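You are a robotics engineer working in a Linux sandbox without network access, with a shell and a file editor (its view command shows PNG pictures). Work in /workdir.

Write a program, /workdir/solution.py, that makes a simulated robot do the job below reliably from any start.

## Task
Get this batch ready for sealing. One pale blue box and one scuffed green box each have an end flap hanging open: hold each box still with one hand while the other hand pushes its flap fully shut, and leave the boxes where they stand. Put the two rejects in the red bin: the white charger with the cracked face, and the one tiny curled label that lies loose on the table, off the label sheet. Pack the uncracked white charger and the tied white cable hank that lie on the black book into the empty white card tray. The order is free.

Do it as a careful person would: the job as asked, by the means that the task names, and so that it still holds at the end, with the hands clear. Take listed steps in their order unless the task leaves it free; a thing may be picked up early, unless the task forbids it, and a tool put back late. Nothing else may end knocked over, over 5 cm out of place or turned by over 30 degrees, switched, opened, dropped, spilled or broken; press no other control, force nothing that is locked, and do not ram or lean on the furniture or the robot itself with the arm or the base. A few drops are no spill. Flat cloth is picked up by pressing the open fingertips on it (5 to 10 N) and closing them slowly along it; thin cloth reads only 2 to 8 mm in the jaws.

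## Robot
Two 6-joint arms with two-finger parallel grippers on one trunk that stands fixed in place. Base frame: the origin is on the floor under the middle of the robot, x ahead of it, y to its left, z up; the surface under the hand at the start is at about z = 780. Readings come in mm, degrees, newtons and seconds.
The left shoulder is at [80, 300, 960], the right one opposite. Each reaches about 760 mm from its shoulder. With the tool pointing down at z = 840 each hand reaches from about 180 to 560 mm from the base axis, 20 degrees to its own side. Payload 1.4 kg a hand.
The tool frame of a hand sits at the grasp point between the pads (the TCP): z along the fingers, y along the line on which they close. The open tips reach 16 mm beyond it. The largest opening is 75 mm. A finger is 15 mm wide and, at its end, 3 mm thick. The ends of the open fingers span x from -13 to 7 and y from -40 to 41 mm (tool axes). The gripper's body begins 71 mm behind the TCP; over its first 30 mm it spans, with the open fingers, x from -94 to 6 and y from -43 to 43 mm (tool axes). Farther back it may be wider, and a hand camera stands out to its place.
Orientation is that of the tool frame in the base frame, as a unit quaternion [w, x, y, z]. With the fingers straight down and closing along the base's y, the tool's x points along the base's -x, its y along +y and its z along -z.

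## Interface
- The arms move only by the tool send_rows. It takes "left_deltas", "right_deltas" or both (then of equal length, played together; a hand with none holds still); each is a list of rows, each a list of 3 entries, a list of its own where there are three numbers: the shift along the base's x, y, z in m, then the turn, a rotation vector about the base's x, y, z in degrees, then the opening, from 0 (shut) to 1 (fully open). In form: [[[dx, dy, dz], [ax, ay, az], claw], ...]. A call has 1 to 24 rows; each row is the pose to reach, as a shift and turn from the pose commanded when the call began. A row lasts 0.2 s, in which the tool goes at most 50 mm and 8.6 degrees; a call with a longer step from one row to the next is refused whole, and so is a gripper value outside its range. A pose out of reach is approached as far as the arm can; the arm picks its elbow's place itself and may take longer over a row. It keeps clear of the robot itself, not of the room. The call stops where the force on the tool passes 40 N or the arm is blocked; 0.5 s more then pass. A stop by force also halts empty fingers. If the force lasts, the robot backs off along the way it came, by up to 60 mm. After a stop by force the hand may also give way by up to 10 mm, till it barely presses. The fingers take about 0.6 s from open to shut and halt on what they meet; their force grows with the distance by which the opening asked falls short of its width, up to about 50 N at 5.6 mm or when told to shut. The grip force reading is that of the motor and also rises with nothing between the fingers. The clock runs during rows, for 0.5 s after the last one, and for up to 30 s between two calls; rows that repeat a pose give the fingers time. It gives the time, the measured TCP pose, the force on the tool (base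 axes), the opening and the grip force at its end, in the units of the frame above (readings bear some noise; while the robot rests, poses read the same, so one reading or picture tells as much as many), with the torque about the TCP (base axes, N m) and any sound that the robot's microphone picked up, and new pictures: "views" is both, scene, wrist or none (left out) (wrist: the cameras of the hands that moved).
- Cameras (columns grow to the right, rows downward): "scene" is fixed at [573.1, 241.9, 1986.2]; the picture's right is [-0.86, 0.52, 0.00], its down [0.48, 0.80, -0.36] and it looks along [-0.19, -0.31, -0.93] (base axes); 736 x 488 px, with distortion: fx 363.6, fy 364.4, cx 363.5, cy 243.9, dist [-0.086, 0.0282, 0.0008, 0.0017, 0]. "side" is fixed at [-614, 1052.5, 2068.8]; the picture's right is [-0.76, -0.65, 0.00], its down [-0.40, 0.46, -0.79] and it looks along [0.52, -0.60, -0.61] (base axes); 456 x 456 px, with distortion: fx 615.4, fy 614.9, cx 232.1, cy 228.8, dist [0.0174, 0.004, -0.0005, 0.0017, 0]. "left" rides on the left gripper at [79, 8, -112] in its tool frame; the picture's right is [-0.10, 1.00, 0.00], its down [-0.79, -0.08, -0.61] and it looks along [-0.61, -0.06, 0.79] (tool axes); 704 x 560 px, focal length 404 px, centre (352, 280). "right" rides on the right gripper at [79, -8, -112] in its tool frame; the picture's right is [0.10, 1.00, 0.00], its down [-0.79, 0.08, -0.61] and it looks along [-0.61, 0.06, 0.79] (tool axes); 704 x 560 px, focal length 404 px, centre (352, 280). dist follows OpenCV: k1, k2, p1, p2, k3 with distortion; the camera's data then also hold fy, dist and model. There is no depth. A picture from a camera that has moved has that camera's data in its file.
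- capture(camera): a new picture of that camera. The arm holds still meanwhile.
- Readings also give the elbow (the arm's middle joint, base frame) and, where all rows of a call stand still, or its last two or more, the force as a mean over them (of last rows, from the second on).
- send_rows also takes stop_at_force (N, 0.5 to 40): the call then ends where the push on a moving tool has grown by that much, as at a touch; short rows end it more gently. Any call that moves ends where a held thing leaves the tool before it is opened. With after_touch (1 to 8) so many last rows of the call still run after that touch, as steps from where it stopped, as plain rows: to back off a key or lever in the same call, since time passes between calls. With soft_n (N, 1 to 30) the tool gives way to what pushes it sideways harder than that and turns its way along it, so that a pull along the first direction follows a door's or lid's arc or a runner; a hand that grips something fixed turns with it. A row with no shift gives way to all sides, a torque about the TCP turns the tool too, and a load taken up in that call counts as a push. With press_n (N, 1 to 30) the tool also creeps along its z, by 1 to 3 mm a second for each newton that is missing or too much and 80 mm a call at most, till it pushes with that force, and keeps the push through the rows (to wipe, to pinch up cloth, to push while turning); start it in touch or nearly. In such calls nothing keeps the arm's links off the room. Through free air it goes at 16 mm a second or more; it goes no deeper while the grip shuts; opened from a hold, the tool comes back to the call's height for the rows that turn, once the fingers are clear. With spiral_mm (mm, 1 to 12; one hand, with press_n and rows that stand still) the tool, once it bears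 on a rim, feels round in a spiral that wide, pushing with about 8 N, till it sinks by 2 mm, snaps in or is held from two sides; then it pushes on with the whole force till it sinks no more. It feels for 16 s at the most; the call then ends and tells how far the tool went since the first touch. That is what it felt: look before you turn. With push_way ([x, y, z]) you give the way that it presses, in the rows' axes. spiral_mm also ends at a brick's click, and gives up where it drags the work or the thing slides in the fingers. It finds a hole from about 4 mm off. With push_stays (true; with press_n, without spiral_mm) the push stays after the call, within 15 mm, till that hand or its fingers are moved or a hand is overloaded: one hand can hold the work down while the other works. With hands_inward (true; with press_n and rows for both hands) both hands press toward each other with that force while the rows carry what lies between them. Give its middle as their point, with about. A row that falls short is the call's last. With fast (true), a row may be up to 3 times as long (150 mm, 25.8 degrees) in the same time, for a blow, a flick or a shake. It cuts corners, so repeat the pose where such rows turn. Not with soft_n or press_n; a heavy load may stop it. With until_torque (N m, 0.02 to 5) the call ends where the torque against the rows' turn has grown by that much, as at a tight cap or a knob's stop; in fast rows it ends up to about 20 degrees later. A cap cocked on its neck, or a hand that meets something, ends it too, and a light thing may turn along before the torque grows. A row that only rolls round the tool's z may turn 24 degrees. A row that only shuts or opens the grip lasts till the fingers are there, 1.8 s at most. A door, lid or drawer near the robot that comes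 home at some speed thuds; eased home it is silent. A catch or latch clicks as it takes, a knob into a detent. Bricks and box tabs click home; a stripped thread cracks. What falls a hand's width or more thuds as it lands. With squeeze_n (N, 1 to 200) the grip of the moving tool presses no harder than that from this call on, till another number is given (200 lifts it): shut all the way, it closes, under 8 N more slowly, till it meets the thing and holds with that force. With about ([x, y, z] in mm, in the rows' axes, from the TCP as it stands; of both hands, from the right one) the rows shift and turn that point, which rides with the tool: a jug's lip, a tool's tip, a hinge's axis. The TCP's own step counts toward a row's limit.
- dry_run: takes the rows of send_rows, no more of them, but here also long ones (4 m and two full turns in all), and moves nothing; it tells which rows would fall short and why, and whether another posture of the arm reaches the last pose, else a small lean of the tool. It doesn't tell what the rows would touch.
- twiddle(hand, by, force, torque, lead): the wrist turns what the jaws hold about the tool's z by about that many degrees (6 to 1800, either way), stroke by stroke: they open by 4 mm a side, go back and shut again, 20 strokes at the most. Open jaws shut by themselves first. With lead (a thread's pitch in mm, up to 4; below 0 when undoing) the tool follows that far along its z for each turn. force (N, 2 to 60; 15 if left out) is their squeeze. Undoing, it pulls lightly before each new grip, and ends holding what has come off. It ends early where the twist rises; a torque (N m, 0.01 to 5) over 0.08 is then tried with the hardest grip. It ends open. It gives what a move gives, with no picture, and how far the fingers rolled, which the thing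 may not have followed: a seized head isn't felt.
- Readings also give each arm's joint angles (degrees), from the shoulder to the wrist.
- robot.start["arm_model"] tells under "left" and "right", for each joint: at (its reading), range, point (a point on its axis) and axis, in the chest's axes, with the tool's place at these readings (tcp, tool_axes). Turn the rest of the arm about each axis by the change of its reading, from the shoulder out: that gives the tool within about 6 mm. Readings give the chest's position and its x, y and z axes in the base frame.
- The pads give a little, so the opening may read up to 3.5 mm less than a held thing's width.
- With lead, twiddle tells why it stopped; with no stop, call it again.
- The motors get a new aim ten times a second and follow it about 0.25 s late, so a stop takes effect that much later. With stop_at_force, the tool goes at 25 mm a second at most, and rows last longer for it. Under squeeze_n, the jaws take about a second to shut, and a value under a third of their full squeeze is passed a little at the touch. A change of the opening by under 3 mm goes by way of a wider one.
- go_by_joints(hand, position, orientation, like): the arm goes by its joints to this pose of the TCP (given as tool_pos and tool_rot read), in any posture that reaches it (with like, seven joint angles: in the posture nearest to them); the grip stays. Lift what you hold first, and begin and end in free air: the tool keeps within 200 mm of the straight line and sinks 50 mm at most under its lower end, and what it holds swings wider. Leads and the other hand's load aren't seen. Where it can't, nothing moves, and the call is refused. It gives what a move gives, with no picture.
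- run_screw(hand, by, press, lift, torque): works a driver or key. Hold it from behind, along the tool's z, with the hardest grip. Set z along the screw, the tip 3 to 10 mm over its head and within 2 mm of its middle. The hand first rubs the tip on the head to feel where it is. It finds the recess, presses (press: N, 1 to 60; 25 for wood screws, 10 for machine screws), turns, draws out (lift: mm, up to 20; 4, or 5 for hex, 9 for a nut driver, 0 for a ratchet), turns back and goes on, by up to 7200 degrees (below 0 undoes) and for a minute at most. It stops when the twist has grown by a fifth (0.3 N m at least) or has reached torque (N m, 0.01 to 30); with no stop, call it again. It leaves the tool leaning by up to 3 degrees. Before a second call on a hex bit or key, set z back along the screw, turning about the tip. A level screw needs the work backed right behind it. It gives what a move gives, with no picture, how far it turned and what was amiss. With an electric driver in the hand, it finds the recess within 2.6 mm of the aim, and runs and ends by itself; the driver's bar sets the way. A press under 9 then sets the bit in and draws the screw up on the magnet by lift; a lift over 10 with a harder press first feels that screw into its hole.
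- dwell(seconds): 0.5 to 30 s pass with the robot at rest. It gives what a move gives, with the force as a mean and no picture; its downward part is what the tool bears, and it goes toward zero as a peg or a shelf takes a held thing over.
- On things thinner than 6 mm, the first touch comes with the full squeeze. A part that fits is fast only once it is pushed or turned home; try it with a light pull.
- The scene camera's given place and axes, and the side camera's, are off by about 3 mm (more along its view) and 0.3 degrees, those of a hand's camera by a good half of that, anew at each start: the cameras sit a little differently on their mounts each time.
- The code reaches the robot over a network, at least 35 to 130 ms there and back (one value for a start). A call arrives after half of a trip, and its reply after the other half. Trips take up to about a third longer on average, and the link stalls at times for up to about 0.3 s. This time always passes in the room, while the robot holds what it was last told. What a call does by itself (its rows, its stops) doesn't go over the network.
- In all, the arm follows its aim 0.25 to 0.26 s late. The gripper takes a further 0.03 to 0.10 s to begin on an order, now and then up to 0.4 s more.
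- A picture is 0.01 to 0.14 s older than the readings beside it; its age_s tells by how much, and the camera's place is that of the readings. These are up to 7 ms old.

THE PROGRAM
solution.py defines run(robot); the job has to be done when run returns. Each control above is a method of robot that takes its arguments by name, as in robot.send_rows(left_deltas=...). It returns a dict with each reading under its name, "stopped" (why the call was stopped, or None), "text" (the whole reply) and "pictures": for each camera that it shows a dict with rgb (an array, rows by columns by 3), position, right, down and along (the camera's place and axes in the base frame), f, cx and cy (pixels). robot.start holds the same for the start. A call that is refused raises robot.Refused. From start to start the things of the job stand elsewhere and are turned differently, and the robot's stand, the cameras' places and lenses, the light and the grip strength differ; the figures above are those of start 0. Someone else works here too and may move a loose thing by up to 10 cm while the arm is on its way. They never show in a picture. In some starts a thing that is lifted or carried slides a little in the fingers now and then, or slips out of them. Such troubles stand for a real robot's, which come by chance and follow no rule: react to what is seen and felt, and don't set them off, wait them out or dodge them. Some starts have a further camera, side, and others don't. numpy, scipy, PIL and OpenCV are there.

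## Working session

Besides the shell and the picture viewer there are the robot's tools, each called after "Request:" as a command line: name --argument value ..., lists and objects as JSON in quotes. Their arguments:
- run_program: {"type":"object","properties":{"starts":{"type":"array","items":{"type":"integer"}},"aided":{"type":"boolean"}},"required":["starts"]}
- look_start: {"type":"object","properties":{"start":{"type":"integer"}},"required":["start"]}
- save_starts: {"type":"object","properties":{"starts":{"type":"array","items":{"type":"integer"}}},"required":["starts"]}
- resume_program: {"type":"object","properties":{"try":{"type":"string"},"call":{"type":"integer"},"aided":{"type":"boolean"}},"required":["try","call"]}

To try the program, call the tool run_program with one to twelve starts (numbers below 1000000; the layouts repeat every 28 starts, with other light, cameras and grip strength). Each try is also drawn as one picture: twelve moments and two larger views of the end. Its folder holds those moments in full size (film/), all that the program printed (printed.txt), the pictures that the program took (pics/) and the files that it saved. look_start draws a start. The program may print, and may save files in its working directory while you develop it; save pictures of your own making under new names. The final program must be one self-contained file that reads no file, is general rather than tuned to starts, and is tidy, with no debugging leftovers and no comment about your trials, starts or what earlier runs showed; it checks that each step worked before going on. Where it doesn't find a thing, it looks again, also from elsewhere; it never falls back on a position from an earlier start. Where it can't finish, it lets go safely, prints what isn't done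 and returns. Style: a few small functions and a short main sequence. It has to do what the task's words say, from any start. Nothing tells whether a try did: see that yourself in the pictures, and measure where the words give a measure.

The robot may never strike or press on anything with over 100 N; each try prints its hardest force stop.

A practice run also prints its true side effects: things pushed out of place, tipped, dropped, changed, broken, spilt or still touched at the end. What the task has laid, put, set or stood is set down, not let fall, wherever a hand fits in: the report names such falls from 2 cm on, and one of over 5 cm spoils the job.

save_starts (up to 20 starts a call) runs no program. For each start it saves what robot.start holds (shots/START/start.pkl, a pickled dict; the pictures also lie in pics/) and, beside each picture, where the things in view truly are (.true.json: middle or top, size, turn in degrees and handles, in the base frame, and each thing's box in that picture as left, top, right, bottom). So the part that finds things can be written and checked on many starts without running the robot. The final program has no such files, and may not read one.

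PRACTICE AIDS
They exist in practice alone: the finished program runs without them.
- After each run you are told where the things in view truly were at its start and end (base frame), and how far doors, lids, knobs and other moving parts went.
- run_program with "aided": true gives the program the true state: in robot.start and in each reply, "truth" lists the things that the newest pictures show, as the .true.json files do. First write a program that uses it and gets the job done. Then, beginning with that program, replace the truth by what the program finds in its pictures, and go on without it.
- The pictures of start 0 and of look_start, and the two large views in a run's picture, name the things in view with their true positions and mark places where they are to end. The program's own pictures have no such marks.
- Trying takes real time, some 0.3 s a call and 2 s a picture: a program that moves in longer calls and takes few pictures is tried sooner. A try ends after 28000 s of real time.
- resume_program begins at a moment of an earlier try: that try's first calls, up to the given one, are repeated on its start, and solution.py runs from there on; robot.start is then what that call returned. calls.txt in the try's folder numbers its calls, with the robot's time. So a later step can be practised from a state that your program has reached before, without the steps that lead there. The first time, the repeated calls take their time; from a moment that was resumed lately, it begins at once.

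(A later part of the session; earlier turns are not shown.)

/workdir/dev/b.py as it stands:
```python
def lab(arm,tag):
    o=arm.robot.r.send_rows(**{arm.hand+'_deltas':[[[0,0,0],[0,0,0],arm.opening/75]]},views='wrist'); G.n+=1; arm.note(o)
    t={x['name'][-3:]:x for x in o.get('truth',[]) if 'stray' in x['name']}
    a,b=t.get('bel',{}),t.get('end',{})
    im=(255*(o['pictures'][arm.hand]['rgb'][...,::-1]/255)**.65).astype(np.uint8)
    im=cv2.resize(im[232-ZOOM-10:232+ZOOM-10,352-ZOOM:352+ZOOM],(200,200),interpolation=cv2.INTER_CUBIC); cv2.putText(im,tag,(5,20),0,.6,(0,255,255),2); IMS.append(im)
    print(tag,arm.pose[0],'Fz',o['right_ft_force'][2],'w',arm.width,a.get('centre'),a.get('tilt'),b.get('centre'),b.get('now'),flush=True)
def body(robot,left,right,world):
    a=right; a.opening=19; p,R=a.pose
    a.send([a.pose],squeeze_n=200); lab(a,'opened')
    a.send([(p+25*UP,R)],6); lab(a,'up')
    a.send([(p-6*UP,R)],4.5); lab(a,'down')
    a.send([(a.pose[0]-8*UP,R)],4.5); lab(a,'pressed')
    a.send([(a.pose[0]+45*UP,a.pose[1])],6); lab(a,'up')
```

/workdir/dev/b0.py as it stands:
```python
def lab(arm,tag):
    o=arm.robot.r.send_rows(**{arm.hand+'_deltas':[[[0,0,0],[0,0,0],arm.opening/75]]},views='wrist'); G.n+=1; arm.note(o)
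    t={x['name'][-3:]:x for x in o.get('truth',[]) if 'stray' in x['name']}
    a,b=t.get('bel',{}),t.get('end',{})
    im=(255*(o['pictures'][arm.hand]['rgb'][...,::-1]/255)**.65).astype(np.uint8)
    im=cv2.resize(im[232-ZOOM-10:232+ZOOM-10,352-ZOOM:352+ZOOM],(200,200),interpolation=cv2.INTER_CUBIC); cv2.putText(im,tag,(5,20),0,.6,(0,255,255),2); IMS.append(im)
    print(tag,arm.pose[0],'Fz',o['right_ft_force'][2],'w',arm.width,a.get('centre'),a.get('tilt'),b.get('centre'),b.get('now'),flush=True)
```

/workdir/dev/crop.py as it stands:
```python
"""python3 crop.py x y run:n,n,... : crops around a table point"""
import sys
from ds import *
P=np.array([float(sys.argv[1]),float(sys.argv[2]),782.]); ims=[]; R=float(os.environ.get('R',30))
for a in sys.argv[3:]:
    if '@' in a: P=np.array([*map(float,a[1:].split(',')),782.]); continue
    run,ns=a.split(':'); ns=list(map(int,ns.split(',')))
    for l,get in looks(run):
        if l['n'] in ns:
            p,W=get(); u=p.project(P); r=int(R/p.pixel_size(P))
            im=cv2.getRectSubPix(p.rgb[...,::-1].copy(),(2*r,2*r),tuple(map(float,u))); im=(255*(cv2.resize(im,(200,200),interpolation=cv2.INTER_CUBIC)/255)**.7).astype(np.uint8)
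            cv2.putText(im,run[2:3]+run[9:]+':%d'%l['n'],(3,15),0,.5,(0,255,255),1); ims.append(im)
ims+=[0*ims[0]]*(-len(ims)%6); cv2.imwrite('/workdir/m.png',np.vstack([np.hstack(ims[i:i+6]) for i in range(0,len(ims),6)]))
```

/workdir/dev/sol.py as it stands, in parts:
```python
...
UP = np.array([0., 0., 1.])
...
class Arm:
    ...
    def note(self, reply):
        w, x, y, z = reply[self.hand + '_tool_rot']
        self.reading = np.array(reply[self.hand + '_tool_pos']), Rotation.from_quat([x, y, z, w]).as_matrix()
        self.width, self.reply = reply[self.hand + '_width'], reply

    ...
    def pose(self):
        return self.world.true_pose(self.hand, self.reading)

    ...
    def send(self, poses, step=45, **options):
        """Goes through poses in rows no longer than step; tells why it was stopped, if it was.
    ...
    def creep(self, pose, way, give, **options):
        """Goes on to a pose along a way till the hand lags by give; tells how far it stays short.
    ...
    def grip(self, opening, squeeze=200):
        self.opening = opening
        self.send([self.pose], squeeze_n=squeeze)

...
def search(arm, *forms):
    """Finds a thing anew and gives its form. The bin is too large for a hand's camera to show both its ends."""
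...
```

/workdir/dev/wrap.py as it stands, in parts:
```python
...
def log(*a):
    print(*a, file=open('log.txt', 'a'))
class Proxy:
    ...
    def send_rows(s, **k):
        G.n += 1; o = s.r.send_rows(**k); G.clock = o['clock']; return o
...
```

```bash
cd /workdir; sed -n '/> search right label/,$p' runs/047_start53/log.txt | head -60 | cut -c1-170; for s in 42 48 50 51 52 54 55; do sed -n '/> pick_up right label/,/=lies_there/p' runs/047_start$s/log.txt | grep -E "plan_grasp|=lower|=lies" | tr '\n' ' ' | cut -c1-200; echo; done
```

```text
> search right label label face down @29
    30  99.5 r 12 [ 116.1 -548.6  976.9] err [-3.5 -3.5  3.2] 0.9 F [ 2.6 -2.9  0.8] w 75.0  
    32 104.4 r 20 [ 464.8 -301.9  922.8] err [1.1 3.2 7.7] 0.6 F [ 0.5 -1.   2.3] w 75.0  
    33 105.3 r 1 [ 464.8 -301.9  922.8] err [-0.4  0.3 -1.5] 0.2 F [ 0.4 -0.7  1.5] w 75.0  
  look 34 right True 0.70/63 jump [0.6 0.3 0.5] 0.3
  best 34 label [ 483.6 -302.2  -87.9] 0.87 d  4.5s
  best 34 label face down [ 487.3 -301.5    3.2] 0.68 d  4.1s
> pick_up right label bin @34
  plan_grasp right label [ 481.5 -300.2  801.3] head 92 tilt -0 lean 0 w 32 cost 8 slack 22 0.5s
    35 119.2 r 17 [ 481.5 -300.2  896.3] err [-0.1 -3.3 -2.8] 1.2 F [ 0.  -0.3  2.2] w 31.8  
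  look 36 right True 0.68/37 jump [-0.1 -0.1  0.4] 0.3
  best 36 label [ 484.5 -301.6  -90.3] 0.78 d [ 0.9  0.5 -2.4] 4.4s
    37 126.3 r 2 [ 482.6 -299.6  824.3] err [ 2.  -0.7  1.9] 0.7 F [ 1.1 -1.   2. ] w 31.8  
  look 38 right True 0.73/15 jump [-0.  -0.3  0.3] 0.1
  best 38 label [ 484.9 -301.1  -91.1] 0.51 d [ 0.4  0.5 -0.8] 6.0s
    39 134.0 r 1 [ 482.9 -299.1  812.3] err [ 0.4 -0.3  0.8] 0.3 F [-1.1 -1.1  1.7] w 31.8 G 
    40 135.2 r 1 [ 482.9 -299.1  806.8] err [ 0.6 -0.   0.3] 0.3 F [-0.1 -0.8  2.5] w 31.8 G 
    41 136.2 r 1 [ 482.9 -299.1  801.3] err [-0.1 -0.1 -0.1] 0.3 F [-0.2 -0.3  1.8] w 31.8 G 
  =lower -0.12286546438826917
    42 138.9 r 1 [ 482.9 -299.2  801.1] err [-3.   1.1 -4.2] 0.7 F [ 0.6 -0.4  0.5] w 0.0 G 
    43 142.3 r 5 [ 482.9 -299.1  896.3] err [-2.8  0.6 -9.9] 1.0 F [-4.9  0.1 -2.8] w 0.0  
    44 143.2 r 1 [ 482.9 -299.1  896.3] err [0.5 1.4 0.2] 0.3 F [-1.8  0.  -2.9] w 0.0  
  look 45 right True 0.80/44 jump [-0.5 -0.5  0. ] 0.3
  best 45 label [ 480.9 -301.7  -86.7] 0.71 d  4.9s
> set_down right bin @45
  plan_set_down right bin [ 361.6 -505.4  810.4] head -2 tilt 10 lean -16 w 36 cost 14 slack 29 11.8s
    46 164.5 r 18 [ 348.4 -483.2  975.4] err [4.3 0.6 5.1] 1.0 F [ 3.3 -1.5  1.9] w 0.0  
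    47 165.4 r 1 [ 348.4 -483.2  975.4] err [-1.  -1.2  0.9] 0.5 F [ 5.6 -1.2  2. ] w 0.0  
  best 48 bin [ 396.9 -481.2  -92.9] 0.99 d [-1.  1. -1.] 0.1s
  best 48 bin [ 399.9 -482.2  -92.9] 0.99 d [ 2. -0. -1.] 0.2s
  =in_place True
  look 48 right True 0.98/41 jump [ 0.3  0.7 -3.2] 0.7
    49 167.5 r 2 [ 351.1 -487.3  950.4] err [-0.8  0.7  6.1] 1.3 F [-0.1  0.6  1.9] w 0.0  
    50 168.4 r 1 [ 351.1 -487.3  950.4] err [-0.3  0.5 -0.4] 0.4 F [-2.6  1.7 -1.3] w 0.0  
  best 51 bin [ 400.5 -478.7  -92.3] 0.96 d [4. 1. 0.] 0.1s
  best 51 bin [ 362.5 -477.7  -91.3] 0.96 d [-34.   2.   1.] 0.2s
  =in_place True
  look 51 right True 1.00/34 jump [-0.   0.   0.4] 0.1
    52 170.1 r 1 [ 353.3 -490.6  938.4] err [ 0.9 -0.1  0.3] 0.4 F [-0.2  0.8  2. ] w 0.0 G 
    53 172.4 r 1 [ 358.5 -499.5  906.4] err [-0.1 -0.3  0.7] 0.1 F [0.2 0.4 0.7] w 0.0 G 
    54 174.6 r 1 [ 360.3 -502.6  874.4] err [ 0.5 -0.9 -0.5] 0.3 F [0.1 0.3 2. ] w 0.0 G 
    55 176.8 r 1 [ 360.3 -502.6  842.4] err [ 0.7  0.  -0.6] 0.2 F [0.6 0.3 1.4] w 0.0 G 
    56 179.1 r 1 [ 360.3 -502.6  810.4] err [-0.1 -0.2  0.4] 0.4 F [0.8 0.5 1. ] w 0.0 G 
  =lower 0.3500000936929837
    57 180.1 r 1 [ 360.2 -502.7  810.7] err [-1.1  0.7 -2.6] 0.5 F [-1.1 -0.6  1.9] w 36.0 G 
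    58 181.3 r 1 [ 360.2 -502.7  798.7] err [ 1.2 -1.4  4.3] 0.2 F [-1.7  2.3  3.5] w 36.0  
    59 182.4 r 1 [ 360.2 -502.7  798.7] err [ 1.4 -1.1  4. ] 0.2 F [-0.7  1.7  6.7] w 36.0  
    60 183.3 r 1 [ 361.6 -503.8  798.7] err [0.  0.1 3.4] 0.0 F [ 0.4  0.3 10.1] w 35.8  
    61 184.1 r 1 [ 361.6 -503.7  798.7] err [0.  0.  3.3] 0.4 F [ 1.3  0.  11.6] w 35.8  
    63 191.0 r 7 [ 347.3 -480.3  975.4] err [ -4.8   2.8 -22.8] 1.8 F [-0.9 -0.8 -1.9] w 36.0  
    64 192.0 r 1 [ 347.3 -480.3  975.4] err [ 1.5 -0.6  0.2] 0.4 F [ 0.8 -0.8 -2.2] w 36.0  
  look 65 right True 0.97/37 jump [-0.1 -0.3 -0.7] 0.2
  =lies_there False
    66 194.4 r 7 [ 333.  -488.8  971.1] err [0.3 1.  6.2] 1.3 F [-2.6  1.8 -3.1] w 75.0  
    67 195.2 r 1 [ 333.  -488.8  971.1] err [ 0.1 -1.1  2.5] 0.5 F [-1.5  3.2  0. ] w 75.0  
  look 68 right True 0.92/36 jump [-1.  -0.6 -0.3] 0.1
  =lies_there False
> search right label label face down @68
    69 196.6 r 2 [ 333.  -488.8  967.1] err [-0.8 -0.6  0.5] 0.4 F [ 0.9 -0.6  1. ] w 75.0  
  look 70 right True 0.83/36 jump [-0.2 -0.3 -0.1] 0.1
  plan_grasp right label [ 475.9 -244.5  801.3] head 108 tilt -0 lean 0 w 32 cost 16 slack 21 0.5s   =lower -1.5188250627960542   =lower -0.11330858322799031   =lies_there True 

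  plan_grasp right label [ 366.1 -252.8  801.3] head 90 tilt -0 lean 0 w 32 cost 5 slack 31 0.4s   =lower -0.37992519708541295   =lower 0.9778372940505733   =lies_there True 

  plan_grasp right label [ 370.  -347.9  801.3] head -90 tilt -0 lean 0 w 32 cost 5 slack 30 0.5s   =lower -0.08428716995035757   =lower -0.41344792936092745   =lies_there True 

  plan_grasp right label [ 370.7 -300.8  801.3] head 91 tilt -0 lean 0 w 32 cost 6 slack 33 0.4s   =lower 0.8581719594293418   =lower -0.024120992167695476   =lies_there True 

  plan_grasp right label [ 424.2 -248.1  801.3] head 92 tilt -0 lean 0 w 32 cost 7 slack 21 0.4s   =lower -0.406411405261224   =lower -1.0470510873518606   =lies_there True 

  plan_grasp right label [ 472.5 -244.2  801.3] head 81 tilt -0 lean 0 w 32 cost 10 slack 18 0.5s   =lower 0.7953505465046646   =lower 0.7715312947908615   =lies_there True 

  plan_grasp right label [ 474.4 -249.5  801.5] head 90 tilt -5 lean 0 w 32 cost 12 slack 19 0.4s   =lower 0.6208071254501419   =lower 1.408588376909961   =lies_there False 
```

```bash
cd /workdir; cat > dev/sag.py <<'E'
import glob,re,sys
def nums(s): return [float(x) for x in re.findall(r'-?\d+\.?\d*',s)]
for d in sorted(glob.glob('/workdir/runs/0[2-9]*_start*')):
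    if d.split('/')[-1][:3]<sys.argv[1]: continue
    try: L=open(d+'/log.txt').read().split('\n')
    except: continue
    for i,l in enumerate(L):
        if l.startswith('> pick_up right label'):
            j=next((k for k in range(i,min(i+25,len(L))) if L[k].startswith('  =lower')),None)
            if j is None: break
            g=lambda l:(nums(re.search(r'err \[(.*?)\]',l)[1]),nums(re.search(r' F \[(.*?)\]',l)[1])) if 'err' in l else None
            try: print(d.split('/')[-1],'lower %.1f'%float(L[j].split()[1]),'Fbefore',g(L[j-1])[1],'grip',g(L[j+1])[0],'up',g(L[j+2])[0],g(L[j+2])[1][2])
            except Exception as e: pass
            break
E
python3 dev/sag.py 023
```

```text
023_start29 lower 0.3 Fbefore [-0.6, 0.4, 0.5] grip [-0.4, 0.5, -0.4] up [-5.8, -0.9, -12.1] -2.4
023_start34 lower 0.7 Fbefore [3.9, 0.2, 0.0] grip [-1.5, 0.0, -1.8] up [-4.2, -0.1, -9.8] -2.1
023_start35 lower -1.1 Fbefore [-0.3, 1.0, 0.5] grip [0.9, 0.6, -1.2] up [-4.6, -0.1, -9.3] -2.2
023_start41 lower 0.8 Fbefore [3.5, -0.1, -0.7] grip [-0.4, 1.6, -0.7] up [-3.9, 1.0, -12.8] -2.2
024_start28 lower -0.5 Fbefore [-0.3, -0.3, 1.9] grip [-0.5, 1.2, -0.6] up [-3.5, -0.1, -8.2] -1.7
024_start30 lower 1.6 Fbefore [1.8, 0.8, 1.3] grip [-1.4, 1.1, -2.2] up [-2.7, -1.0, -9.0] -1.5
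024_start31 lower 1.1 Fbefore [1.0, 1.0, 2.0] grip [-0.6, 0.8, -1.7] up [-4.4, -0.9, -9.7] -2.0
024_start33 lower 0.6 Fbefore [0.5, -0.3, 1.6] grip [-0.7, 0.9, -1.5] up [-4.5, 0.8, -10.5] -2.3
024_start36 lower 0.4 Fbefore [0.4, -0.4, 1.2] grip [-0.8, 1.4, -1.7] up [-5.4, -1.4, -13.4] -2.3
024_start37 lower -0.2 Fbefore [-0.4, 0.2, 1.9] grip [-4.0, 1.9, -1.4] up [2.0, -1.2, 0.9] 2.2
024_start39 lower 0.1 Fbefore [-0.7, 0.2, 1.8] grip [-0.0, 0.4, -1.0] up [-3.5, 0.9, -6.6] -3.3
024_start40 lower -0.0 Fbefore [0.3, -0.9, 1.8] grip [-0.9, 0.5, -1.9] up [-3.7, -0.2, -9.1] -2.9
024_start42 lower 0.6 Fbefore [2.6, 1.0, 2.4] grip [-0.7, -0.1, -2.3] up [-1.4, -8.7, 2.5] 3.0
024_start43 lower 0.1 Fbefore [-0.6, 0.6, 1.4] grip [-1.5, -0.5, -1.6] up [-2.9, -0.1, -12.3] -1.9
032_start32 lower -0.4 Fbefore [0.5, 0.1, 1.4] grip [-0.4, -0.8, -0.8] up [-3.9, -0.2, -12.8] -1.8
032_start37 lower -0.4 Fbefore [-2.6, 0.0, 1.7] grip [3.8, 0.5, 1.1] up [-5.8, -3.2, -11.9] -2.0
032_start38 lower -0.6 Fbefore [-7.4, -1.9, 0.6] grip [3.6, 1.9, -0.7] up [-2.1, -0.1, -11.4] -1.6
032_start42 lower -0.2 Fbefore [-3.2, -0.6, 0.2] grip [1.4, -0.3, 0.0] up [-6.5, -1.5, -10.7] -1.9
037_start32 lower 0.2 Fbefore [-3.7, 0.3, 2.2] grip [-0.4, -0.6, -1.2] up [-4.5, 0.3, -12.7] -3.3
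037_start70 lower -1.6 Fbefore [-3.2, -0.6, 2.0] grip [-0.3, 0.1, -0.9] up [-1.3, -2.1, -7.7] -1.7
038_start37 lower -0.7 Fbefore [-1.7, -0.1, 2.3] grip [0.8, 1.0, -0.8] up [-5.0, -3.2, -12.5] -3.6
038_start42 lower -2.4 Fbefore [3.9, 1.5, -0.8] grip [1.6, -0.1, 0.0] up [-6.0, -1.4, -9.6] -2.4
038_start44 lower -2.1 Fbefore [-1.5, 0.3, -0.5] grip [2.6, -0.2, -0.2] up [-2.5, -1.7, -9.9] -2.8
038_start46 lower -1.7 Fbefore [1.0, -1.3, 1.5] grip [2.0, -0.5, -0.6] up [-6.7, 0.0, -6.2] -3.2
038_start47 lower -0.0 Fbefore [-0.5, -0.6, 1.0] grip [1.8, 0.5, -0.8] up [-6.0, -0.6, -13.4] -1.9
038_start48 lower -0.1 Fbefore [-0.4, 0.3, 1.3] grip [1.8, 0.8, -0.6] up [-6.5, -1.0, -9.5] -2.5
038_start49 lower 0.4 Fbefore [0.4, 0.5, 1.5] grip [1.7, -0.1, -1.2] up [-5.3, -3.5, -10.5] -2.7
038_start59 lower -0.9 Fbefore [-1.6, 0.3, 2.7] grip [2.6, -0.4, -0.7] up [-6.7, -2.4, -8.7] -2.0
047_start42 lower -1.5 Fbefore [-2.7, -0.8, 0.8] grip [1.5, -0.4, -0.1] up [-3.6, -0.8, -10.4] -2.1
047_start48 lower -0.4 Fbefore [1.3, 1.1, 0.6] grip [0.6, -0.4, -0.7] up [-6.8, -2.3, -6.8] -3.6
047_start50 lower -0.1 Fbefore [-0.4, 0.4, 2.3] grip [1.9, -0.1, -0.3] up [-6.9, 2.1, -10.0] -2.3
047_start51 lower 0.9 Fbefore [0.0, 0.8, 1.4] grip [0.3, 0.2, -1.9] up [-5.2, -1.4, -6.4] -1.9
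047_start52 lower -0.4 Fbefore [-1.6, 1.1, 0.4] grip [2.3, -0.2, -0.4] up [-7.0, -1.8, -12.0] -2.5
047_start53 lower -0.1 Fbefore [-0.2, -0.3, 1.8] grip [-3.0, 1.1, -4.2] up [-2.8, 0.6, -9.9] -2.8
047_start54 lower 0.8 Fbefore [-3.9, -0.6, -0.5] grip [2.8, 1.5, -1.2] up [-6.1, -1.5, -11.7] -2.9
047_start55 lower 0.6 Fbefore [-4.6, -0.9, 1.9] grip [2.4, 0.3, 0.2] up [-3.5, -4.2, -9.8] -1.4
```

```bash
cd /workdir; grep -nE "^>|^!!|=lower|plan_grasp|best .* label \[ 4[78]" runs/047_start53/log.txt | sed -n '3,40p' | cut -c1-140; sed -n '/> pick_up right label/,$p' runs/047_start53/log.txt | awk '/> pick_up/{n++} n==2' | head -22 | cut -c1-150; cd dev; python3 crop.py 480 -300 047_start53:34,36,38,45
```

```text
64:> search right label label face down @29
69:  best 34 label [ 483.6 -302.2  -87.9] 0.87 d  4.5s
71:> pick_up right label bin @34
72:  plan_grasp right label [ 481.5 -300.2  801.3] head 92 tilt -0 lean 0 w 32 cost 8 slack 22 0.5s
75:  best 36 label [ 484.5 -301.6  -90.3] 0.78 d [ 0.9  0.5 -2.4] 4.4s
78:  best 38 label [ 484.9 -301.1  -91.1] 0.51 d [ 0.4  0.5 -0.8] 6.0s
82:  =lower -0.12286546438826917
87:  best 45 label [ 480.9 -301.7  -86.7] 0.71 d  4.9s
88:> set_down right bin @45
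107:  =lower 0.3500000936929837
121:> search right label label face down @68
130:  best 75 label [ 484.3 -300.9   89.6] 0.83 d  4.2s
132:> pick_up right label bin @75
133:  plan_grasp right label [ 486.3 -298.9  801.3] head 90 tilt -0 lean 0 w 32 cost 9 slack 20 0.4s
136:  best 77 label [ 481.1 -301.3  -86.4] 0.70 d [  -3.2   -0.4 -176. ] 4.4s
137:  best 77 label [ 487.  -301.1   90.8] 0.69 d [ 2.7 -0.2  1.2] 0.7s
140:  best 79 label [ 484.7 -301.9   85.5] 0.66 d [-2.4 -0.7 -5.3] 5.8s
144:  =lower 0.8655188358866326
149:  best 86 label [ 480.4 -302.1  -85.6] 0.71 d  4.4s
150:> set_down right bin @86
168:  =lower -0.5545147594859827
181:> search right label label face down @107
190:  best 114 label [ 484.6 -300.9   89.6] 0.82 d  4.4s
192:> pick_up right label bin @114
193:  plan_grasp right label [ 486.6 -298.9  801.3] head 90 tilt -0 lean 0 w 32 cost 9 slack 20 0.4s
196:  best 116 label [ 481.5 -301.3  -86.4] 0.70 d [  -3.1   -0.4 -176. ] 4.7s
197:  best 116 label [ 487.3 -301.1   91.6] 0.69 d [ 2.7 -0.2  2. ] 0.8s
200:  best 118 label [ 484.2 -301.9   89.6] 0.66 d [-3.1 -0.8 -2. ] 6.3s
204:  =lower -0.38521812659303123
209:  best 125 label [ 480.6 -301.9  -86.8] 0.70 d  5.2s
210:> set_down right bin @125
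228:  =lower -0.4411936319694405
242:> search right label label face down @147
251:  best 154 label [ 484.7 -300.9   89.6] 0.82 d  4.0s
253:> pick_up right label bin @154
254:  plan_grasp right label [ 486.7 -298.9  801.3] head 90 tilt -0 lean 0 w 32 cost 8 slack 20 0.4s
257:  best 156 label [ 481.4 -301.5  -86.8] 0.71 d [  -3.3   -0.6 -176.4] 4.5s
258:  best 156 label [ 487.2 -301.1   90.7] 0.70 d [ 2.5 -0.2  1.2] 0.8s
> pick_up right label bin @75
  plan_grasp right label [ 486.3 -298.9  801.3] head 90 tilt -0 lean 0 w 32 cost 9 slack 20 0.4s
    76 227.4 r 16 [ 486.3 -298.9  896.3] err [-0.3 -1.8  2.2] 1.2 F [ 1.  -0.2  1.9] w 32.2  
  look 77 right True 0.77/35 jump [-0.5 -0.4  0.2] 0.4
  best 77 label [ 481.1 -301.3  -86.4] 0.70 d [  -3.2   -0.4 -176. ] 4.4s
  best 77 label [ 487.  -301.1   90.8] 0.69 d [ 2.7 -0.2  1.2] 0.7s
    78 235.2 r 2 [ 489.  -299.1  824.3] err [ 1.9 -0.4 -0.2] 0.4 F [-0.2  0.1  1.9] w 32.2  
  look 79 right True 0.80/15 jump [-0.2 -0.2  0.3] 0.0
  best 79 label [ 484.7 -301.9   85.5] 0.66 d [-2.4 -0.7 -5.3] 5.8s
    80 242.4 r 1 [ 486.8 -300.   812.3] err [-0.5 -0.5 -0. ] 0.9 F [0.2 0.6 2.6] w 32.2 G 
    81 243.5 r 1 [ 486.8 -300.   806.8] err [-0.3  1.4 -0.3] 0.4 F [0.5 0.3 1.9] w 32.2 G 
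    82 244.5 r 1 [ 486.8 -300.   801.3] err [0.9 0.4 0.9] 0.3 F [-0.6  1.2  1.8] w 32.2 G 
  =lower 0.8655188358866326
    83 247.0 r 1 [ 487.7 -299.6  802.1] err [-1.5  0.1 -2.5] 0.3 F [-2.4 -0.1  0.6] w 0.0 G 
    84 250.6 r 5 [ 486.8 -300.   896.3] err [ -4.3  -0.3 -12.4] 1.4 F [-0.4 -0.3 -1.3] w 0.0  
    85 251.5 r 1 [ 486.8 -300.   896.3] err [ 1.1 -0.2  0.6] 0.1 F [ 4.5  0.8 -1. ] w 0.0  
  look 86 right True 0.81/37 jump [-0.4  0.7  0.3] 0.2
  best 86 label [ 480.4 -302.1  -85.6] 0.71 d  4.4s
> set_down right bin @86
  plan_set_down right bin [ 352.7 -490.4  809.6] head -2 tilt -0 lean -16 w 36 cost 14 slack 17 11.3s
    87 271.6 r 17 [ 353.6 -468.4  974.6] err [2.3 0.9 5. ] 0.8 F [ 3.6 -1.3  0.8] w 0.0  
  best 88 bin [ 396.2 -480.8  -92.3] 0.98 d [-1. -1.  0.] 0.1s
```

View /workdir/m.png

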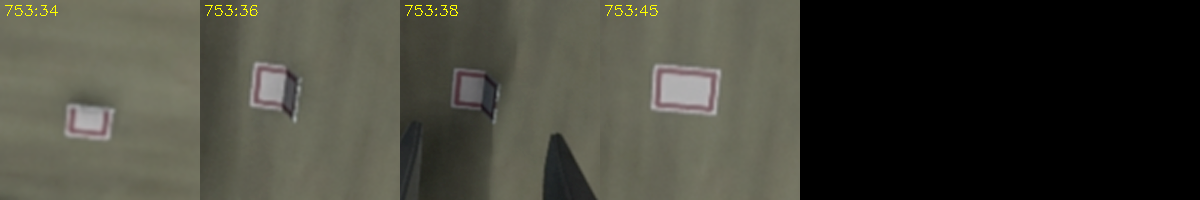

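```bash
cd /workdir; for s in 42 48 50 51 52 53 54 55; do echo "== $s"; sed -n '/> set_down right bin/,/=lies_there/p' runs/047_start$s/log.txt | awk '/=lies_there/{exit} {print}' | grep -E "plan_set|w 3[56]" | grep -v " r [5-9] " | head -6 | cut -c1-125; done; grep -E "look|best|mount" runs/047_start53/log.txt | head -24 | cut -c1-110
```

```text
== 42
  plan_set_down right bin [ 499.1 -453.8  810. ] head 70 tilt -10 lean -16 w 36 cost 13 slack 28 11.7s
    61 175.1 r 1 [ 500.4 -454.1  809.9] err [-0.5  0.4 -1.8] 0.3 F [1.4 0.3 1.5] w 35.9 G 
    62 176.3 r 1 [ 500.4 -454.1  797.9] err [-0.3 -0.5  6.6] 0.1 F [-4.8  2.   4. ] w 35.9  
    63 177.3 r 1 [ 500.4 -454.1  797.9] err [-0.3 -0.6  6.1] 0.6 F [-5.7  2.5  7.3] w 36.2  
    64 178.2 r 1 [ 500.1 -454.6  797.9] err [ 4.6 -3.1  5.9] 1.7 F [-3.4  2.5  7.8] w 35.9  
    67 186.0 r 1 [ 483.6 -433.6  975. ] err [0.1 1.7 0.8] 0.5 F [-4.9 -0.2 -3.2] w 35.9  
== 48
  plan_set_down right bin [ 373.8 -563.4  809.6] head 68 tilt -0 lean -16 w 36 cost 12 slack 15 12.3s
    56 172.1 r 1 [ 373.7 -563.9  810.6] err [ 0.3 -0.2  0.1] 0.2 F [ 0.1 -0.1  1. ] w 36.3 G 
    57 173.3 r 1 [ 373.7 -563.9  798.6] err [ 0.7 -0.2  8.2] 0.5 F [-1.4  0.5  7.2] w 36.3  
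    58 174.3 r 1 [ 374.3 -564.   798.8] err [ 4.2 -4.5  5.4] 1.4 F [-0.3  1.3 10.2] w 36.3  
    59 175.3 r 1 [ 378.5 -568.5  798.6] err [ 0.3 -0.2  5.2] 0.2 F [-4.3  2.7 13.1] w 36.1  
    62 183.1 r 1 [ 352.7 -555.8  974.6] err [ 0.2 -0.7  0.8] 0.7 F [-0.9  2.  -2.8] w 36.3  
== 50
  plan_set_down right bin [ 475.5 -557.3  810. ] head -147 tilt -10 lean 16 w 36 cost 18 slack 7 11.1s
    57 173.3 r 1 [ 476.3 -556.8  809.6] err [-0.3 -0.3 -0.1] 0.0 F [-1.   0.3  2.2] w 36.0 G 
    58 174.5 r 1 [ 476.3 -556.8  797.6] err [ 0.9 -1.4  8. ] 0.3 F [-0.7  0.1  6.1] w 36.0  
    59 175.6 r 1 [ 477.2 -558.1  797.6] err [ 6.7 -3.4  8. ] 2.0 F [-2.4  2.1  6.9] w 36.0  
    62 183.4 r 1 [ 451.3 -545.2  975. ] err [-0.2 -2.4  0.9] 0.4 F [ 3.5 -2.6 -0.1] w 36.0  
== 51
  plan_set_down right bin [ 313.8 -507.7  810. ] head -90 tilt -10 lean 16 w 36 cost 20 slack 16 11.1s
    54 173.7 r 1 [ 316.1 -508.4  810. ] err [-0.4  0.7 -1.3] 0.0 F [-1.   0.5  2. ] w 36.0 G 
    55 174.9 r 1 [ 316.1 -508.4  798. ] err [0.1 0.5 7. ] 0.0 F [-2.1  1.7  6.2] w 36.0  
    56 176.0 r 1 [ 316.1 -508.4  798. ] err [-0.3  0.2  6.6] 0.5 F [-4.2  2.2 10.6] w 36.0  
    57 177.0 r 1 [ 315.8 -508.2  798. ] err [ 0.4 -0.   6.1] 0.1 F [-4.   2.2 13.5] w 36.0  
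    60 184.7 r 1 [ 294.1 -521.8  975. ] err [-0.7 -1.3  0.4] 0.5 F [-0.1  3.2 -2.9] w 36.0  
== 52
  plan_set_down right bin [ 540.3 -475.2  810. ] head 95 tilt -10 lean -16 w 36 cost 17 slack 8 9.7s
    62 178.9 r 1 [ 540.7 -475.6  809. ] err [-0.4  0.2 -1.1] 0.2 F [ 1.1 -0.5  2.4] w 36.1 G 
    63 180.1 r 1 [ 540.7 -475.6  797. ] err [-0.6 -0.2  7.4] 0.0 F [-9.5  3.5  4.8] w 36.1  
    64 181.2 r 1 [ 540.1 -475.8  797. ] err [ 2.1 -1.1  7.5] 0.8 F [-6.4  2.4  5.1] w 36.1  
    67 188.6 r 1 [ 516.6 -463.3  975. ] err [ 0.5 -0.   1.6] 0.2 F [ 5.9 -1.3 -0.4] w 36.1  
== 53
  plan_set_down right bin [ 361.6 -505.4  810.4] head -2 tilt 10 lean -16 w 36 cost 14 slack 29 11.8s
    57 180.1 r 1 [ 360.2 -502.7  810.7] err [-1.1  0.7 -2.6] 0.5 F [-1.1 -0.6  1.9] w 36.0 G 
    58 181.3 r 1 [ 360.2 -502.7  798.7] err [ 1.2 -1.4  4.3] 0.2 F [-1.7  2.3  3.5] w 36.0  
    59 182.4 r 1 [ 360.2 -502.7  798.7] err [ 1.4 -1.1  4. ] 0.2 F [-0.7  1.7  6.7] w 36.0  
    60 183.3 r 1 [ 361.6 -503.8  798.7] err [0.  0.1 3.4] 0.0 F [ 0.4  0.3 10.1] w 35.8  
    61 184.1 r 1 [ 361.6 -503.7  798.7] err [0.  0.  3.3] 0.4 F [ 1.3  0.  11.6] w 35.8  
== 54
  plan_set_down right bin [ 534.1 -515.8  809.6] head 74 tilt -0 lean -16 w 36 cost 11 slack 19 8.5s
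    59 173.8 r 1 [ 533.9 -515.6  810.4] err [-0.7  0.4 -1.9] 0.3 F [-0.4  0.2  0.8] w 36.0 G 
    60 175.0 r 1 [ 533.9 -515.6  798.4] err [ 0.8 -0.6  5.6] 0.4 F [ 1.3 -1.1  4.8] w 36.0  
    61 176.0 r 1 [ 533.9 -515.6  798.4] err [ 0.6 -0.9  5.2] 0.4 F [2.2 0.  6.1] w 36.0  
    62 177.0 r 1 [ 534.5 -516.5  798.4] err [-0.5 -0.7  5.2] 0.2 F [ 5.1 -1.5  8.3] w 36.0  
    65 184.5 r 1 [ 512.3 -508.9  974.6] err [1.  1.8 5.9] 0.8 F [-7.   3.1 -4. ] w 36.0  
== 55
  plan_set_down right bin [ 492.7 -472.6  809.5] head 87 tilt -10 lean 0 w 36 cost 15 slack 9 11.8s
    62 178.4 r 1 [ 489.1 -474.3  810.9] err [-2.5  0.5 -2.7] 0.4 F [ 1.2 -0.1  1.1] w 36.0 G 
    63 179.6 r 1 [ 489.1 -474.3  798.9] err [-1.3  0.6  2.1] 0.4 F [ 0.2 -1.   0.6] w 36.0  
    64 180.4 r 1 [ 489.1 -474.3  798.9] err [ 0.7 -0.7  1.6] 0.4 F [-1.9  0.1  2.9] w 36.0  
    67 188.1 r 1 [ 501.4 -462.8  975.9] err [ 1.4 -0.7  0.7] 0.4 F [-5.1  1.2 -4.6] w 36.0  
  best 5 blue box [ 580.4 -163.6  -90.3] 0.67 d  2.4s
  best 5 green box [429.3   8.4   0.7] 0.59 d  2.7s
  best 5 blue stack [ 784.  -422.1  -90.3] 0.49 d  1.4s
  best 5 green stack [ 786.2 -263.   -83. ] 0.72 d  1.1s
  best 5 book [ 563.3  317.2 -179.6] 0.62 d  1.4s
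  best 5 sheet [795.4 -14.3 -82.7] 0.85 d  1.2s
  best 5 tray [ 749.3  130.6 -105.2] 0.86 d  0.9s
  best 5 bin [ 396. -486.  -90.] 0.94 d  0.5s
  look 5 scene True 0.93/255 jump [0.7 0.2 0.5] 0.1
  =mount_shift [-0.8  0.8 -2.5]
  look 8 left True 0.95/39 jump [ 7.2 -1.5  4.9] 2.9
  look 10 left True 0.95/56 jump [ 0.9  6.1 -2.3] 0.5
  look 13 left True 0.98/82 jump [ 0.2 -0.2 -1.2] 0.5
  look 16 left True 0.95/66 jump [-1.5 -2.7 -1. ] 0.3
  best 8 book [ 562.3  317.8 -179.7] 0.65 d [ 1.1 -0.3  0.2] 0.0s
  best 8 book [ 562.1  317.7 -179.7] 0.65 d [ 0.9 -0.4  0.2] 1.5s
  best 10 tray [ 754.   125.5 -106.1] 0.34 d [-0.1 -3.9 -0.8] 0.0s
  best 10 tray [761.8  66.4 -83.1] 0.47 d [  7.7 -63.   22.2] 1.1s
  best 13 green box [430.4   9.6   0.3] 0.59 d [ 1.1  2.3 -0. ] 0.1s
  best 13 green box [430.1   9.2   0.2] 0.59 d [ 0.7  1.8 -0. ] 2.4s
  best 16 blue box [ 580.1 -162.1  -90.4] 0.78 d [ 0.1 -0.  -0.4] 0.1s
  best 16 blue box [ 580.  -162.5  -90.7] 0.77 d [ 0.  -0.4 -0.7] 1.8s
  best 8 charger [ 554.6  382.  -198.2] 0.87 d  0.7s
  best 8 hank [ 591.7  265.3 -272.5] 0.67 d  5.2s
```

```bash
cd /workdir/dev; cat b0.py - > b.py <<'E'
def body(robot,left,right,world):
    a=right; a.opening=32; p,R=a.pose
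    lab(a,'start')
    for w in (22,15,9,4,0):
        a.grip(w,2); lab(a,'w%d'%w)
    a.grip(32); lab(a,'open')
    for i in range(4):
        a.send([(a.pose[0]-4*UP,R)],4.5); print(a.pose[0],a.reply['right_ft_force'])
    lab(a,'down')
E
python3 ex.py 047_start53 38 b.py
```

```text
(no output)
```

Request:
resume_program --try "047_start53" --call 41 --aided true

```text
start 53: the program ran to its end; ended at 154 s after 18 calls; force stops 0; side effects: none; picture: runs/048_start53/film.png
truly, at the start (base frame, mm): unsealed speaker box middle [570.0, -160.0, 811.0], turned -90.0 degrees; flap of the unsealed speaker box middle [479.0, -160.0, 801.0], turned to 51.4 degrees (shut 0.0, open 70.0); scuffed charger box middle [420.0, 10.0, 799.0], turned 0.0 degrees; flap of the scuffed charger box middle [420.0, -78.0, 802.0], turned to 47.6 degrees (shut 0.0, open 70.0); cracked wall charger middle [546.0, -324.0, 793.0], turned 117.0 degrees; reject bin top [389.0, -479.0, 784.0], turned -92.0 degrees; curled stray label middle [480.0, -300.0, 780.0], turned -90.0 degrees; wall charger middle [543.0, 375.0, 806.0], turned -18.0 degrees; card tray inside top [743.0, 132.0, 782.0], turned 74.0 degrees; tied cable hank middle [584.0, 268.0, 801.0], turned -93.0 degrees; curled stray label end middle [474.0, -300.0, 784.0], turned to -64.0 degrees (shut 0.0, open 90.0); tally book middle [550.0, 320.0, 786.0], turned 0.0 degrees; reject bin middle [389.0, -479.0, 842.0], turned -92.0 degrees; rear flap of the scuffed charger box middle [420.0, 84.0, 796.0], turned to 0.0 degrees (shut 0.0, open 70.0); flap of the sealed charger box marked b middle [698.0, -269.0, 799.0], turned to 0.0 degrees (shut 0.0, open 70.0); flap of the loosely sealed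 speaker box middle [707.0, -472.0, 874.0], turned to -0.0 degrees (shut 0.0, open 70.0)
truly, at the end (base frame, mm): unsealed speaker box middle [570.0, -160.0, 811.0], turned -90.0 degrees; flap of the unsealed speaker box middle [479.0, -160.0, 801.0], turned to 51.4 degrees (shut 0.0, open 70.0); scuffed charger box middle [420.0, 10.0, 799.0], turned 0.0 degrees; flap of the scuffed charger box middle [420.0, -78.0, 802.0], turned to 47.6 degrees (shut 0.0, open 70.0); cracked wall charger middle [546.0, -324.0, 793.0], turned 117.0 degrees; reject bin top [389.0, -479.0, 784.0], turned -92.0 degrees; curled stray label middle [477.0, -300.0, 780.0], turned -90.0 degrees; wall charger middle [543.0, 375.0, 806.0], turned -18.0 degrees; card tray inside top [743.0, 132.0, 782.0], turned 74.0 degrees; tied cable hank middle [584.0, 268.0, 801.0], turned -93.0 degrees; curled stray label end middle [472.0, -300.0, 785.0], turned to -89.4 degrees (shut 0.0, open 90.0); reject bin middle [389.0, -479.0, 842.0], turned -92.0 degrees; sealed charger box marked b middle [772.0, -260.0, 798.0], turned 97.0 degrees; sealed charger box marked c middle [775.0, -263.0, 833.0], turned -84.0 degrees; sealed speaker box marked d middle [774.0, -372.0, 811.0], turned -83.0 degrees; sealed speaker box marked f middle [773.0, -376.0, 872.0], turned -86.0 degrees
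truly, parts that move: flap of the unsealed speaker box turns from 0 (shut) to 70 (open) degrees: 51.4 at the start, 51.4 to 51.4 on the way, 51.4 at the end; flap of the scuffed charger box turns from 0 (shut) to 70 (open) degrees: 47.6 at the start, 47.6 to 47.6 on the way, 47.6 at the end; curled stray label end turns from 0 (shut) to 90 (open) degrees: -64 at the start, -89.4 to -64 on the way, -89.4 at the end; rear flap of the scuffed charger box turns from 0 (shut) to 70 (open) degrees: 0 at the start, 0 to 0 on the way, 0 at the end; flap of the sealed charger box marked b turns from 0 (shut) to 70 (open) degrees: 0 at the start, 0 to 0 on the way, 0 at the end; flap of the loosely sealed speaker box turns from 0 (shut) to 70 (open) degrees: -0 at the start, -0 to -0 on the way, -0 at the end; flap of the sealed speaker box marked e turns from 0 (shut) to 70 (open) degrees: 0 at the start, 0 to 0 on the way, 0 at the end; end of the label in the first column of the first  turns from 0 (shut) to 90 (open) degrees: -0 at the start, -0 to -0 on the way, -0 at the end
start [ 482.9 -299.1  800.9] Fz 1.7 w 31.8 [480.0, -300.0, 780.0] 0 [474.0, -300.0, 784.0] -64.0
w22 [ 482.9 -299.   800.7] Fz 2.0 w 21.8 [480.0, -300.0, 780.0] 0 [474.0, -300.0, 784.0] -64.0
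w15 [ 482.8 -298.9  800.6] Fz 1.2 w 14.8 [480.0, -300.0, 780.0] 0 [474.0, -300.0, 784.0] -64.0
w9 [ 482.6 -298.9  800.4] Fz 1.7 w 9.0 [480.0, -300.0, 780.0] 0 [474.0, -300.0, 784.0] -64.0
w4 [ 482.5 -298.9  800.6] Fz 1.5 w 4.2 [480.0, -300.0, 780.0] 0 [474.0, -300.0, 784.0] -71.8
w0 [ 484.7 -299.   801.8] Fz 1.2 w 0.0 [480.0, -300.0, 781.0] 8 None None
open [ 484.3 -298.6  801.4] Fz 2.4 w 32.0 [477.0, -300.0, 780.0] 0 [472.0, -300.0, 785.0] -89.4
[ 482.  -297.8  795.6] [0.7, 0.2, 1.7]
[ 482.1 -297.5  795.4] [-2.0, -0.3, 3.8]
[ 482.3 -298.3  795.2] [6.0, 1.3, 5.7]
[ 482.2 -297.8  794.7] [2.1, 0.0, 8.0]
down [ 482.1 -297.6  794.8] Fz 8.0 w 32.0 [477.0, -300.0, 780.0] 0 [472.0, -300.0, 785.0] -89.4
```

```bash
cd /workdir/dev; cat b0.py - > b.py <<'E'
def body(robot,left,right,world):
    a=right; a.opening=32; p,R=a.pose
    a.opening=0
    for i in range(8):
        o=robot.r.send_rows(right_deltas=[[[0,0,.00001],[0,0,0],0]],squeeze_n=2,views='wrist'); a.note(o)
        t={x['name'][-3:]:x for x in o.get('truth',[]) if 'stray' in x['name']}
        print(o['clock'],a.pose[0],a.width,o['right_grasp_force'],o['right_ft_force'],[(v['centre'],v.get('tilt'),v.get('now')) for v in t.values()])
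        if i>1 and a.width<.5: break
    a.send([(p+30*UP,R)],6); lab(a,'up')
E
python3 ex.py 047_start53 38 b.py
```

```text
(no output)
```

Request:
resume_program --try "047_start53" --call 41 --aided true

```text
start 53: the program ran to its end; ended at 143 s after 5 calls; force stops 0; side effects: none; picture: runs/049_start53/film.png
truly, at the start (base frame, mm): unsealed speaker box middle [570.0, -160.0, 811.0], turned -90.0 degrees; flap of the unsealed speaker box middle [479.0, -160.0, 801.0], turned to 51.4 degrees (shut 0.0, open 70.0); scuffed charger box middle [420.0, 10.0, 799.0], turned 0.0 degrees; flap of the scuffed charger box middle [420.0, -78.0, 802.0], turned to 47.6 degrees (shut 0.0, open 70.0); cracked wall charger middle [546.0, -324.0, 793.0], turned 117.0 degrees; reject bin top [389.0, -479.0, 784.0], turned -92.0 degrees; curled stray label middle [480.0, -300.0, 780.0], turned -90.0 degrees; wall charger middle [543.0, 375.0, 806.0], turned -18.0 degrees; card tray inside top [743.0, 132.0, 782.0], turned 74.0 degrees; tied cable hank middle [584.0, 268.0, 801.0], turned -93.0 degrees; curled stray label end middle [474.0, -300.0, 784.0], turned to -64.0 degrees (shut 0.0, open 90.0); tally book middle [550.0, 320.0, 786.0], turned 0.0 degrees; reject bin middle [389.0, -479.0, 842.0], turned -92.0 degrees; rear flap of the scuffed charger box middle [420.0, 84.0, 796.0], turned to 0.0 degrees (shut 0.0, open 70.0); flap of the sealed charger box marked b middle [698.0, -269.0, 799.0], turned to 0.0 degrees (shut 0.0, open 70.0); flap of the loosely sealed speaker box middle [707.0, -472.0, 874.0], turned to -0.0 degrees (shut 0.0, open 70.0)
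truly, at the end (base frame, mm): unsealed speaker box middle [570.0, -160.0, 811.0], turned -90.0 degrees; flap of the unsealed speaker box middle [479.0, -160.0, 801.0], turned to 51.4 degrees (shut 0.0, open 70.0); scuffed charger box middle [420.0, 10.0, 799.0], turned 0.0 degrees; flap of the scuffed charger box middle [420.0, -78.0, 802.0], turned to 47.6 degrees (shut 0.0, open 70.0); cracked wall charger middle [546.0, -324.0, 793.0], turned 117.0 degrees; reject bin top [389.0, -479.0, 784.0], turned -92.0 degrees; curled stray label middle [480.0, -300.0, 780.0], turned -90.0 degrees; wall charger middle [543.0, 375.0, 806.0], turned -18.0 degrees; card tray inside top [743.0, 132.0, 782.0], turned 74.0 degrees; tied cable hank middle [584.0, 268.0, 801.0], turned -93.0 degrees; curled stray label end middle [471.0, -300.0, 780.0], turned to -0.1 degrees (shut 0.0, open 90.0); reject bin middle [389.0, -479.0, 842.0], turned -92.0 degrees; sealed charger box marked b middle [772.0, -260.0, 798.0], turned 97.0 degrees; sealed charger box marked c middle [775.0, -263.0, 833.0], turned -84.0 degrees; sealed speaker box marked d middle [774.0, -372.0, 811.0], turned -83.0 degrees; sealed speaker box marked f middle [773.0, -376.0, 872.0], turned -86.0 degrees
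truly, parts that move: flap of the unsealed speaker box turns from 0 (shut) to 70 (open) degrees: 51.4 at the start, 51.4 to 51.4 on the way, 51.4 at the end; flap of the scuffed charger box turns from 0 (shut) to 70 (open) degrees: 47.6 at the start, 47.6 to 47.6 on the way, 47.6 at the end; curled stray label end turns from 0 (shut) to 90 (open) degrees: -64 at the start, -64 to -0.1 on the way, -0.1 at the end; rear flap of the scuffed charger box turns from 0 (shut) to 70 (open) degrees: 0 at the start, 0 to 0 on the way, 0 at the end; flap of the sealed charger box marked b turns from 0 (shut) to 70 (open) degrees: 0 at the start, 0 to 0 on the way, 0 at the end; flap of the loosely sealed speaker box turns from 0 (shut) to 70 (open) degrees: -0 at the start, -0 to -0 on the way, -0 at the end
138.9 [ 480.1 -298.1  797.2] 0.0 44.4 [0.1, 0.2, 0.4] [([480.0, -300.0, 780.0], 0, None), ([471.0, -300.0, 780.0], None, -0.1)]
139.7 [ 480.1 -298.2  797.1] 0.0 44.0 [0.7, 0.7, 0.2] [([480.0, -300.0, 780.0], 0, None), ([471.0, -300.0, 780.0], None, -0.1)]
140.6 [ 480.  -298.2  797. ] 0.0 44.1 [0.6, -0.7, 0.8] [([480.0, -300.0, 780.0], 0, None), ([471.0, -300.0, 780.0], None, -0.1)]
up [ 479.4 -298.6  822.5] Fz -1.7 w 0.0 [480.0, -300.0, 780.0] 0 [471.0, -300.0, 780.0] -0.1
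```

```bash
cd /workdir/dev; cat b0.py - > b.py <<'E'
def body(robot,left,right,world):
    a=right; a.opening=32; p,R=a.pose
    a.creep((p+(DX,0,DZ),R),-UP,28,stop_at_force=22); print('before',a.pose[0])
    a.grip(0,2); lab(a,'shut')
    a.send([(p+40*UP,R)],8); lab(a,'up')
    a.send([(p+(0,0,8),R)],8); a.grip(30); lab(a,'open')
DX,DZ=4,-4.5
E
python3 ex.py 047_start53 38 b.py
```

```text
(no output)
```

Request:
resume_program --try "047_start53" --call 41 --aided true

```text
start 53: the program ran to its end; ended at 150 s after 10 calls; force stops 0; side effects: none; picture: runs/050_start53/film.png
truly, at the start (base frame, mm): unsealed speaker box middle [570.0, -160.0, 811.0], turned -90.0 degrees; flap of the unsealed speaker box middle [479.0, -160.0, 801.0], turned to 51.4 degrees (shut 0.0, open 70.0); scuffed charger box middle [420.0, 10.0, 799.0], turned 0.0 degrees; flap of the scuffed charger box middle [420.0, -78.0, 802.0], turned to 47.6 degrees (shut 0.0, open 70.0); cracked wall charger middle [546.0, -324.0, 793.0], turned 117.0 degrees; reject bin top [389.0, -479.0, 784.0], turned -92.0 degrees; curled stray label middle [480.0, -300.0, 780.0], turned -90.0 degrees; wall charger middle [543.0, 375.0, 806.0], turned -18.0 degrees; card tray inside top [743.0, 132.0, 782.0], turned 74.0 degrees; tied cable hank middle [584.0, 268.0, 801.0], turned -93.0 degrees; curled stray label end middle [474.0, -300.0, 784.0], turned to -64.0 degrees (shut 0.0, open 90.0); tally book middle [550.0, 320.0, 786.0], turned 0.0 degrees; reject bin middle [389.0, -479.0, 842.0], turned -92.0 degrees; rear flap of the scuffed charger box middle [420.0, 84.0, 796.0], turned to 0.0 degrees (shut 0.0, open 70.0); flap of the sealed charger box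 marked b middle [698.0, -269.0, 799.0], turned to 0.0 degrees (shut 0.0, open 70.0); flap of the loosely sealed speaker box middle [707.0, -472.0, 874.0], turned to -0.0 degrees (shut 0.0, open 70.0)
truly, at the end (base frame, mm): unsealed speaker box middle [570.0, -160.0, 811.0], turned -90.0 degrees; flap of the unsealed speaker box middle [479.0, -160.0, 801.0], turned to 51.4 degrees (shut 0.0, open 70.0); scuffed charger box middle [420.0, 10.0, 799.0], turned 0.0 degrees; flap of the scuffed charger box middle [420.0, -78.0, 802.0], turned to 47.6 degrees (shut 0.0, open 70.0); cracked wall charger middle [546.0, -324.0, 793.0], turned 117.0 degrees; reject bin top [389.0, -479.0, 784.0], turned -92.0 degrees; curled stray label middle [470.0, -297.0, 780.0], turned -84.0 degrees; wall charger middle [543.0, 375.0, 806.0], turned -18.0 degrees; card tray inside top [743.0, 132.0, 782.0], turned 74.0 degrees; tied cable hank middle [584.0, 268.0, 801.0], turned -93.0 degrees; curled stray label end middle [479.0, -297.0, 781.0], turned to 6.6 degrees (shut 0.0, open 90.0); reject bin middle [389.0, -479.0, 842.0], turned -92.0 degrees; sealed charger box marked b middle [772.0, -260.0, 798.0], turned 97.0 degrees; sealed charger box marked c middle [775.0, -263.0, 833.0], turned -84.0 degrees; sealed speaker box marked d middle [774.0, -372.0, 811.0], turned -83.0 degrees; sealed speaker box marked f middle [773.0, -376.0, 872.0], turned -86.0 degrees
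truly, parts that move: flap of the unsealed speaker box turns from 0 (shut) to 70 (open) degrees: 51.4 at the start, 51.4 to 51.4 on the way, 51.4 at the end; flap of the scuffed charger box turns from 0 (shut) to 70 (open) degrees: 47.6 at the start, 47.6 to 47.6 on the way, 47.6 at the end; curled stray label end turns from 0 (shut) to 90 (open) degrees: -64 at the start, -89.7 to 6.6 on the way, 6.6 at the end; rear flap of the scuffed charger box turns from 0 (shut) to 70 (open) degrees: 0 at the start, 0 to 0 on the way, 0 at the end; flap of the sealed charger box marked b turns from 0 (shut) to 70 (open) degrees: 0 at the start, 0 to 0 on the way, 0 at the end; flap of the loosely sealed speaker box turns from 0 (shut) to 70 (open) degrees: -0 at the start, -0 to -0 on the way, -0 at the end
before [ 488.1 -297.8  795.7]
shut [ 491.6 -297.5  795.7] Fz 5.8 w 0.0 [487.0, -299.0, 780.0] 2 None None
up [ 482.9 -299.4  828.3] Fz -1.5 w 0.0 [473.0, -300.0, 808.0] 104 None None
open [ 488.2 -297.9  821.7] Fz 2.0 w 30.0 [470.0, -297.0, 780.0] 180 [479.0, -297.0, 781.0] 6.6
```

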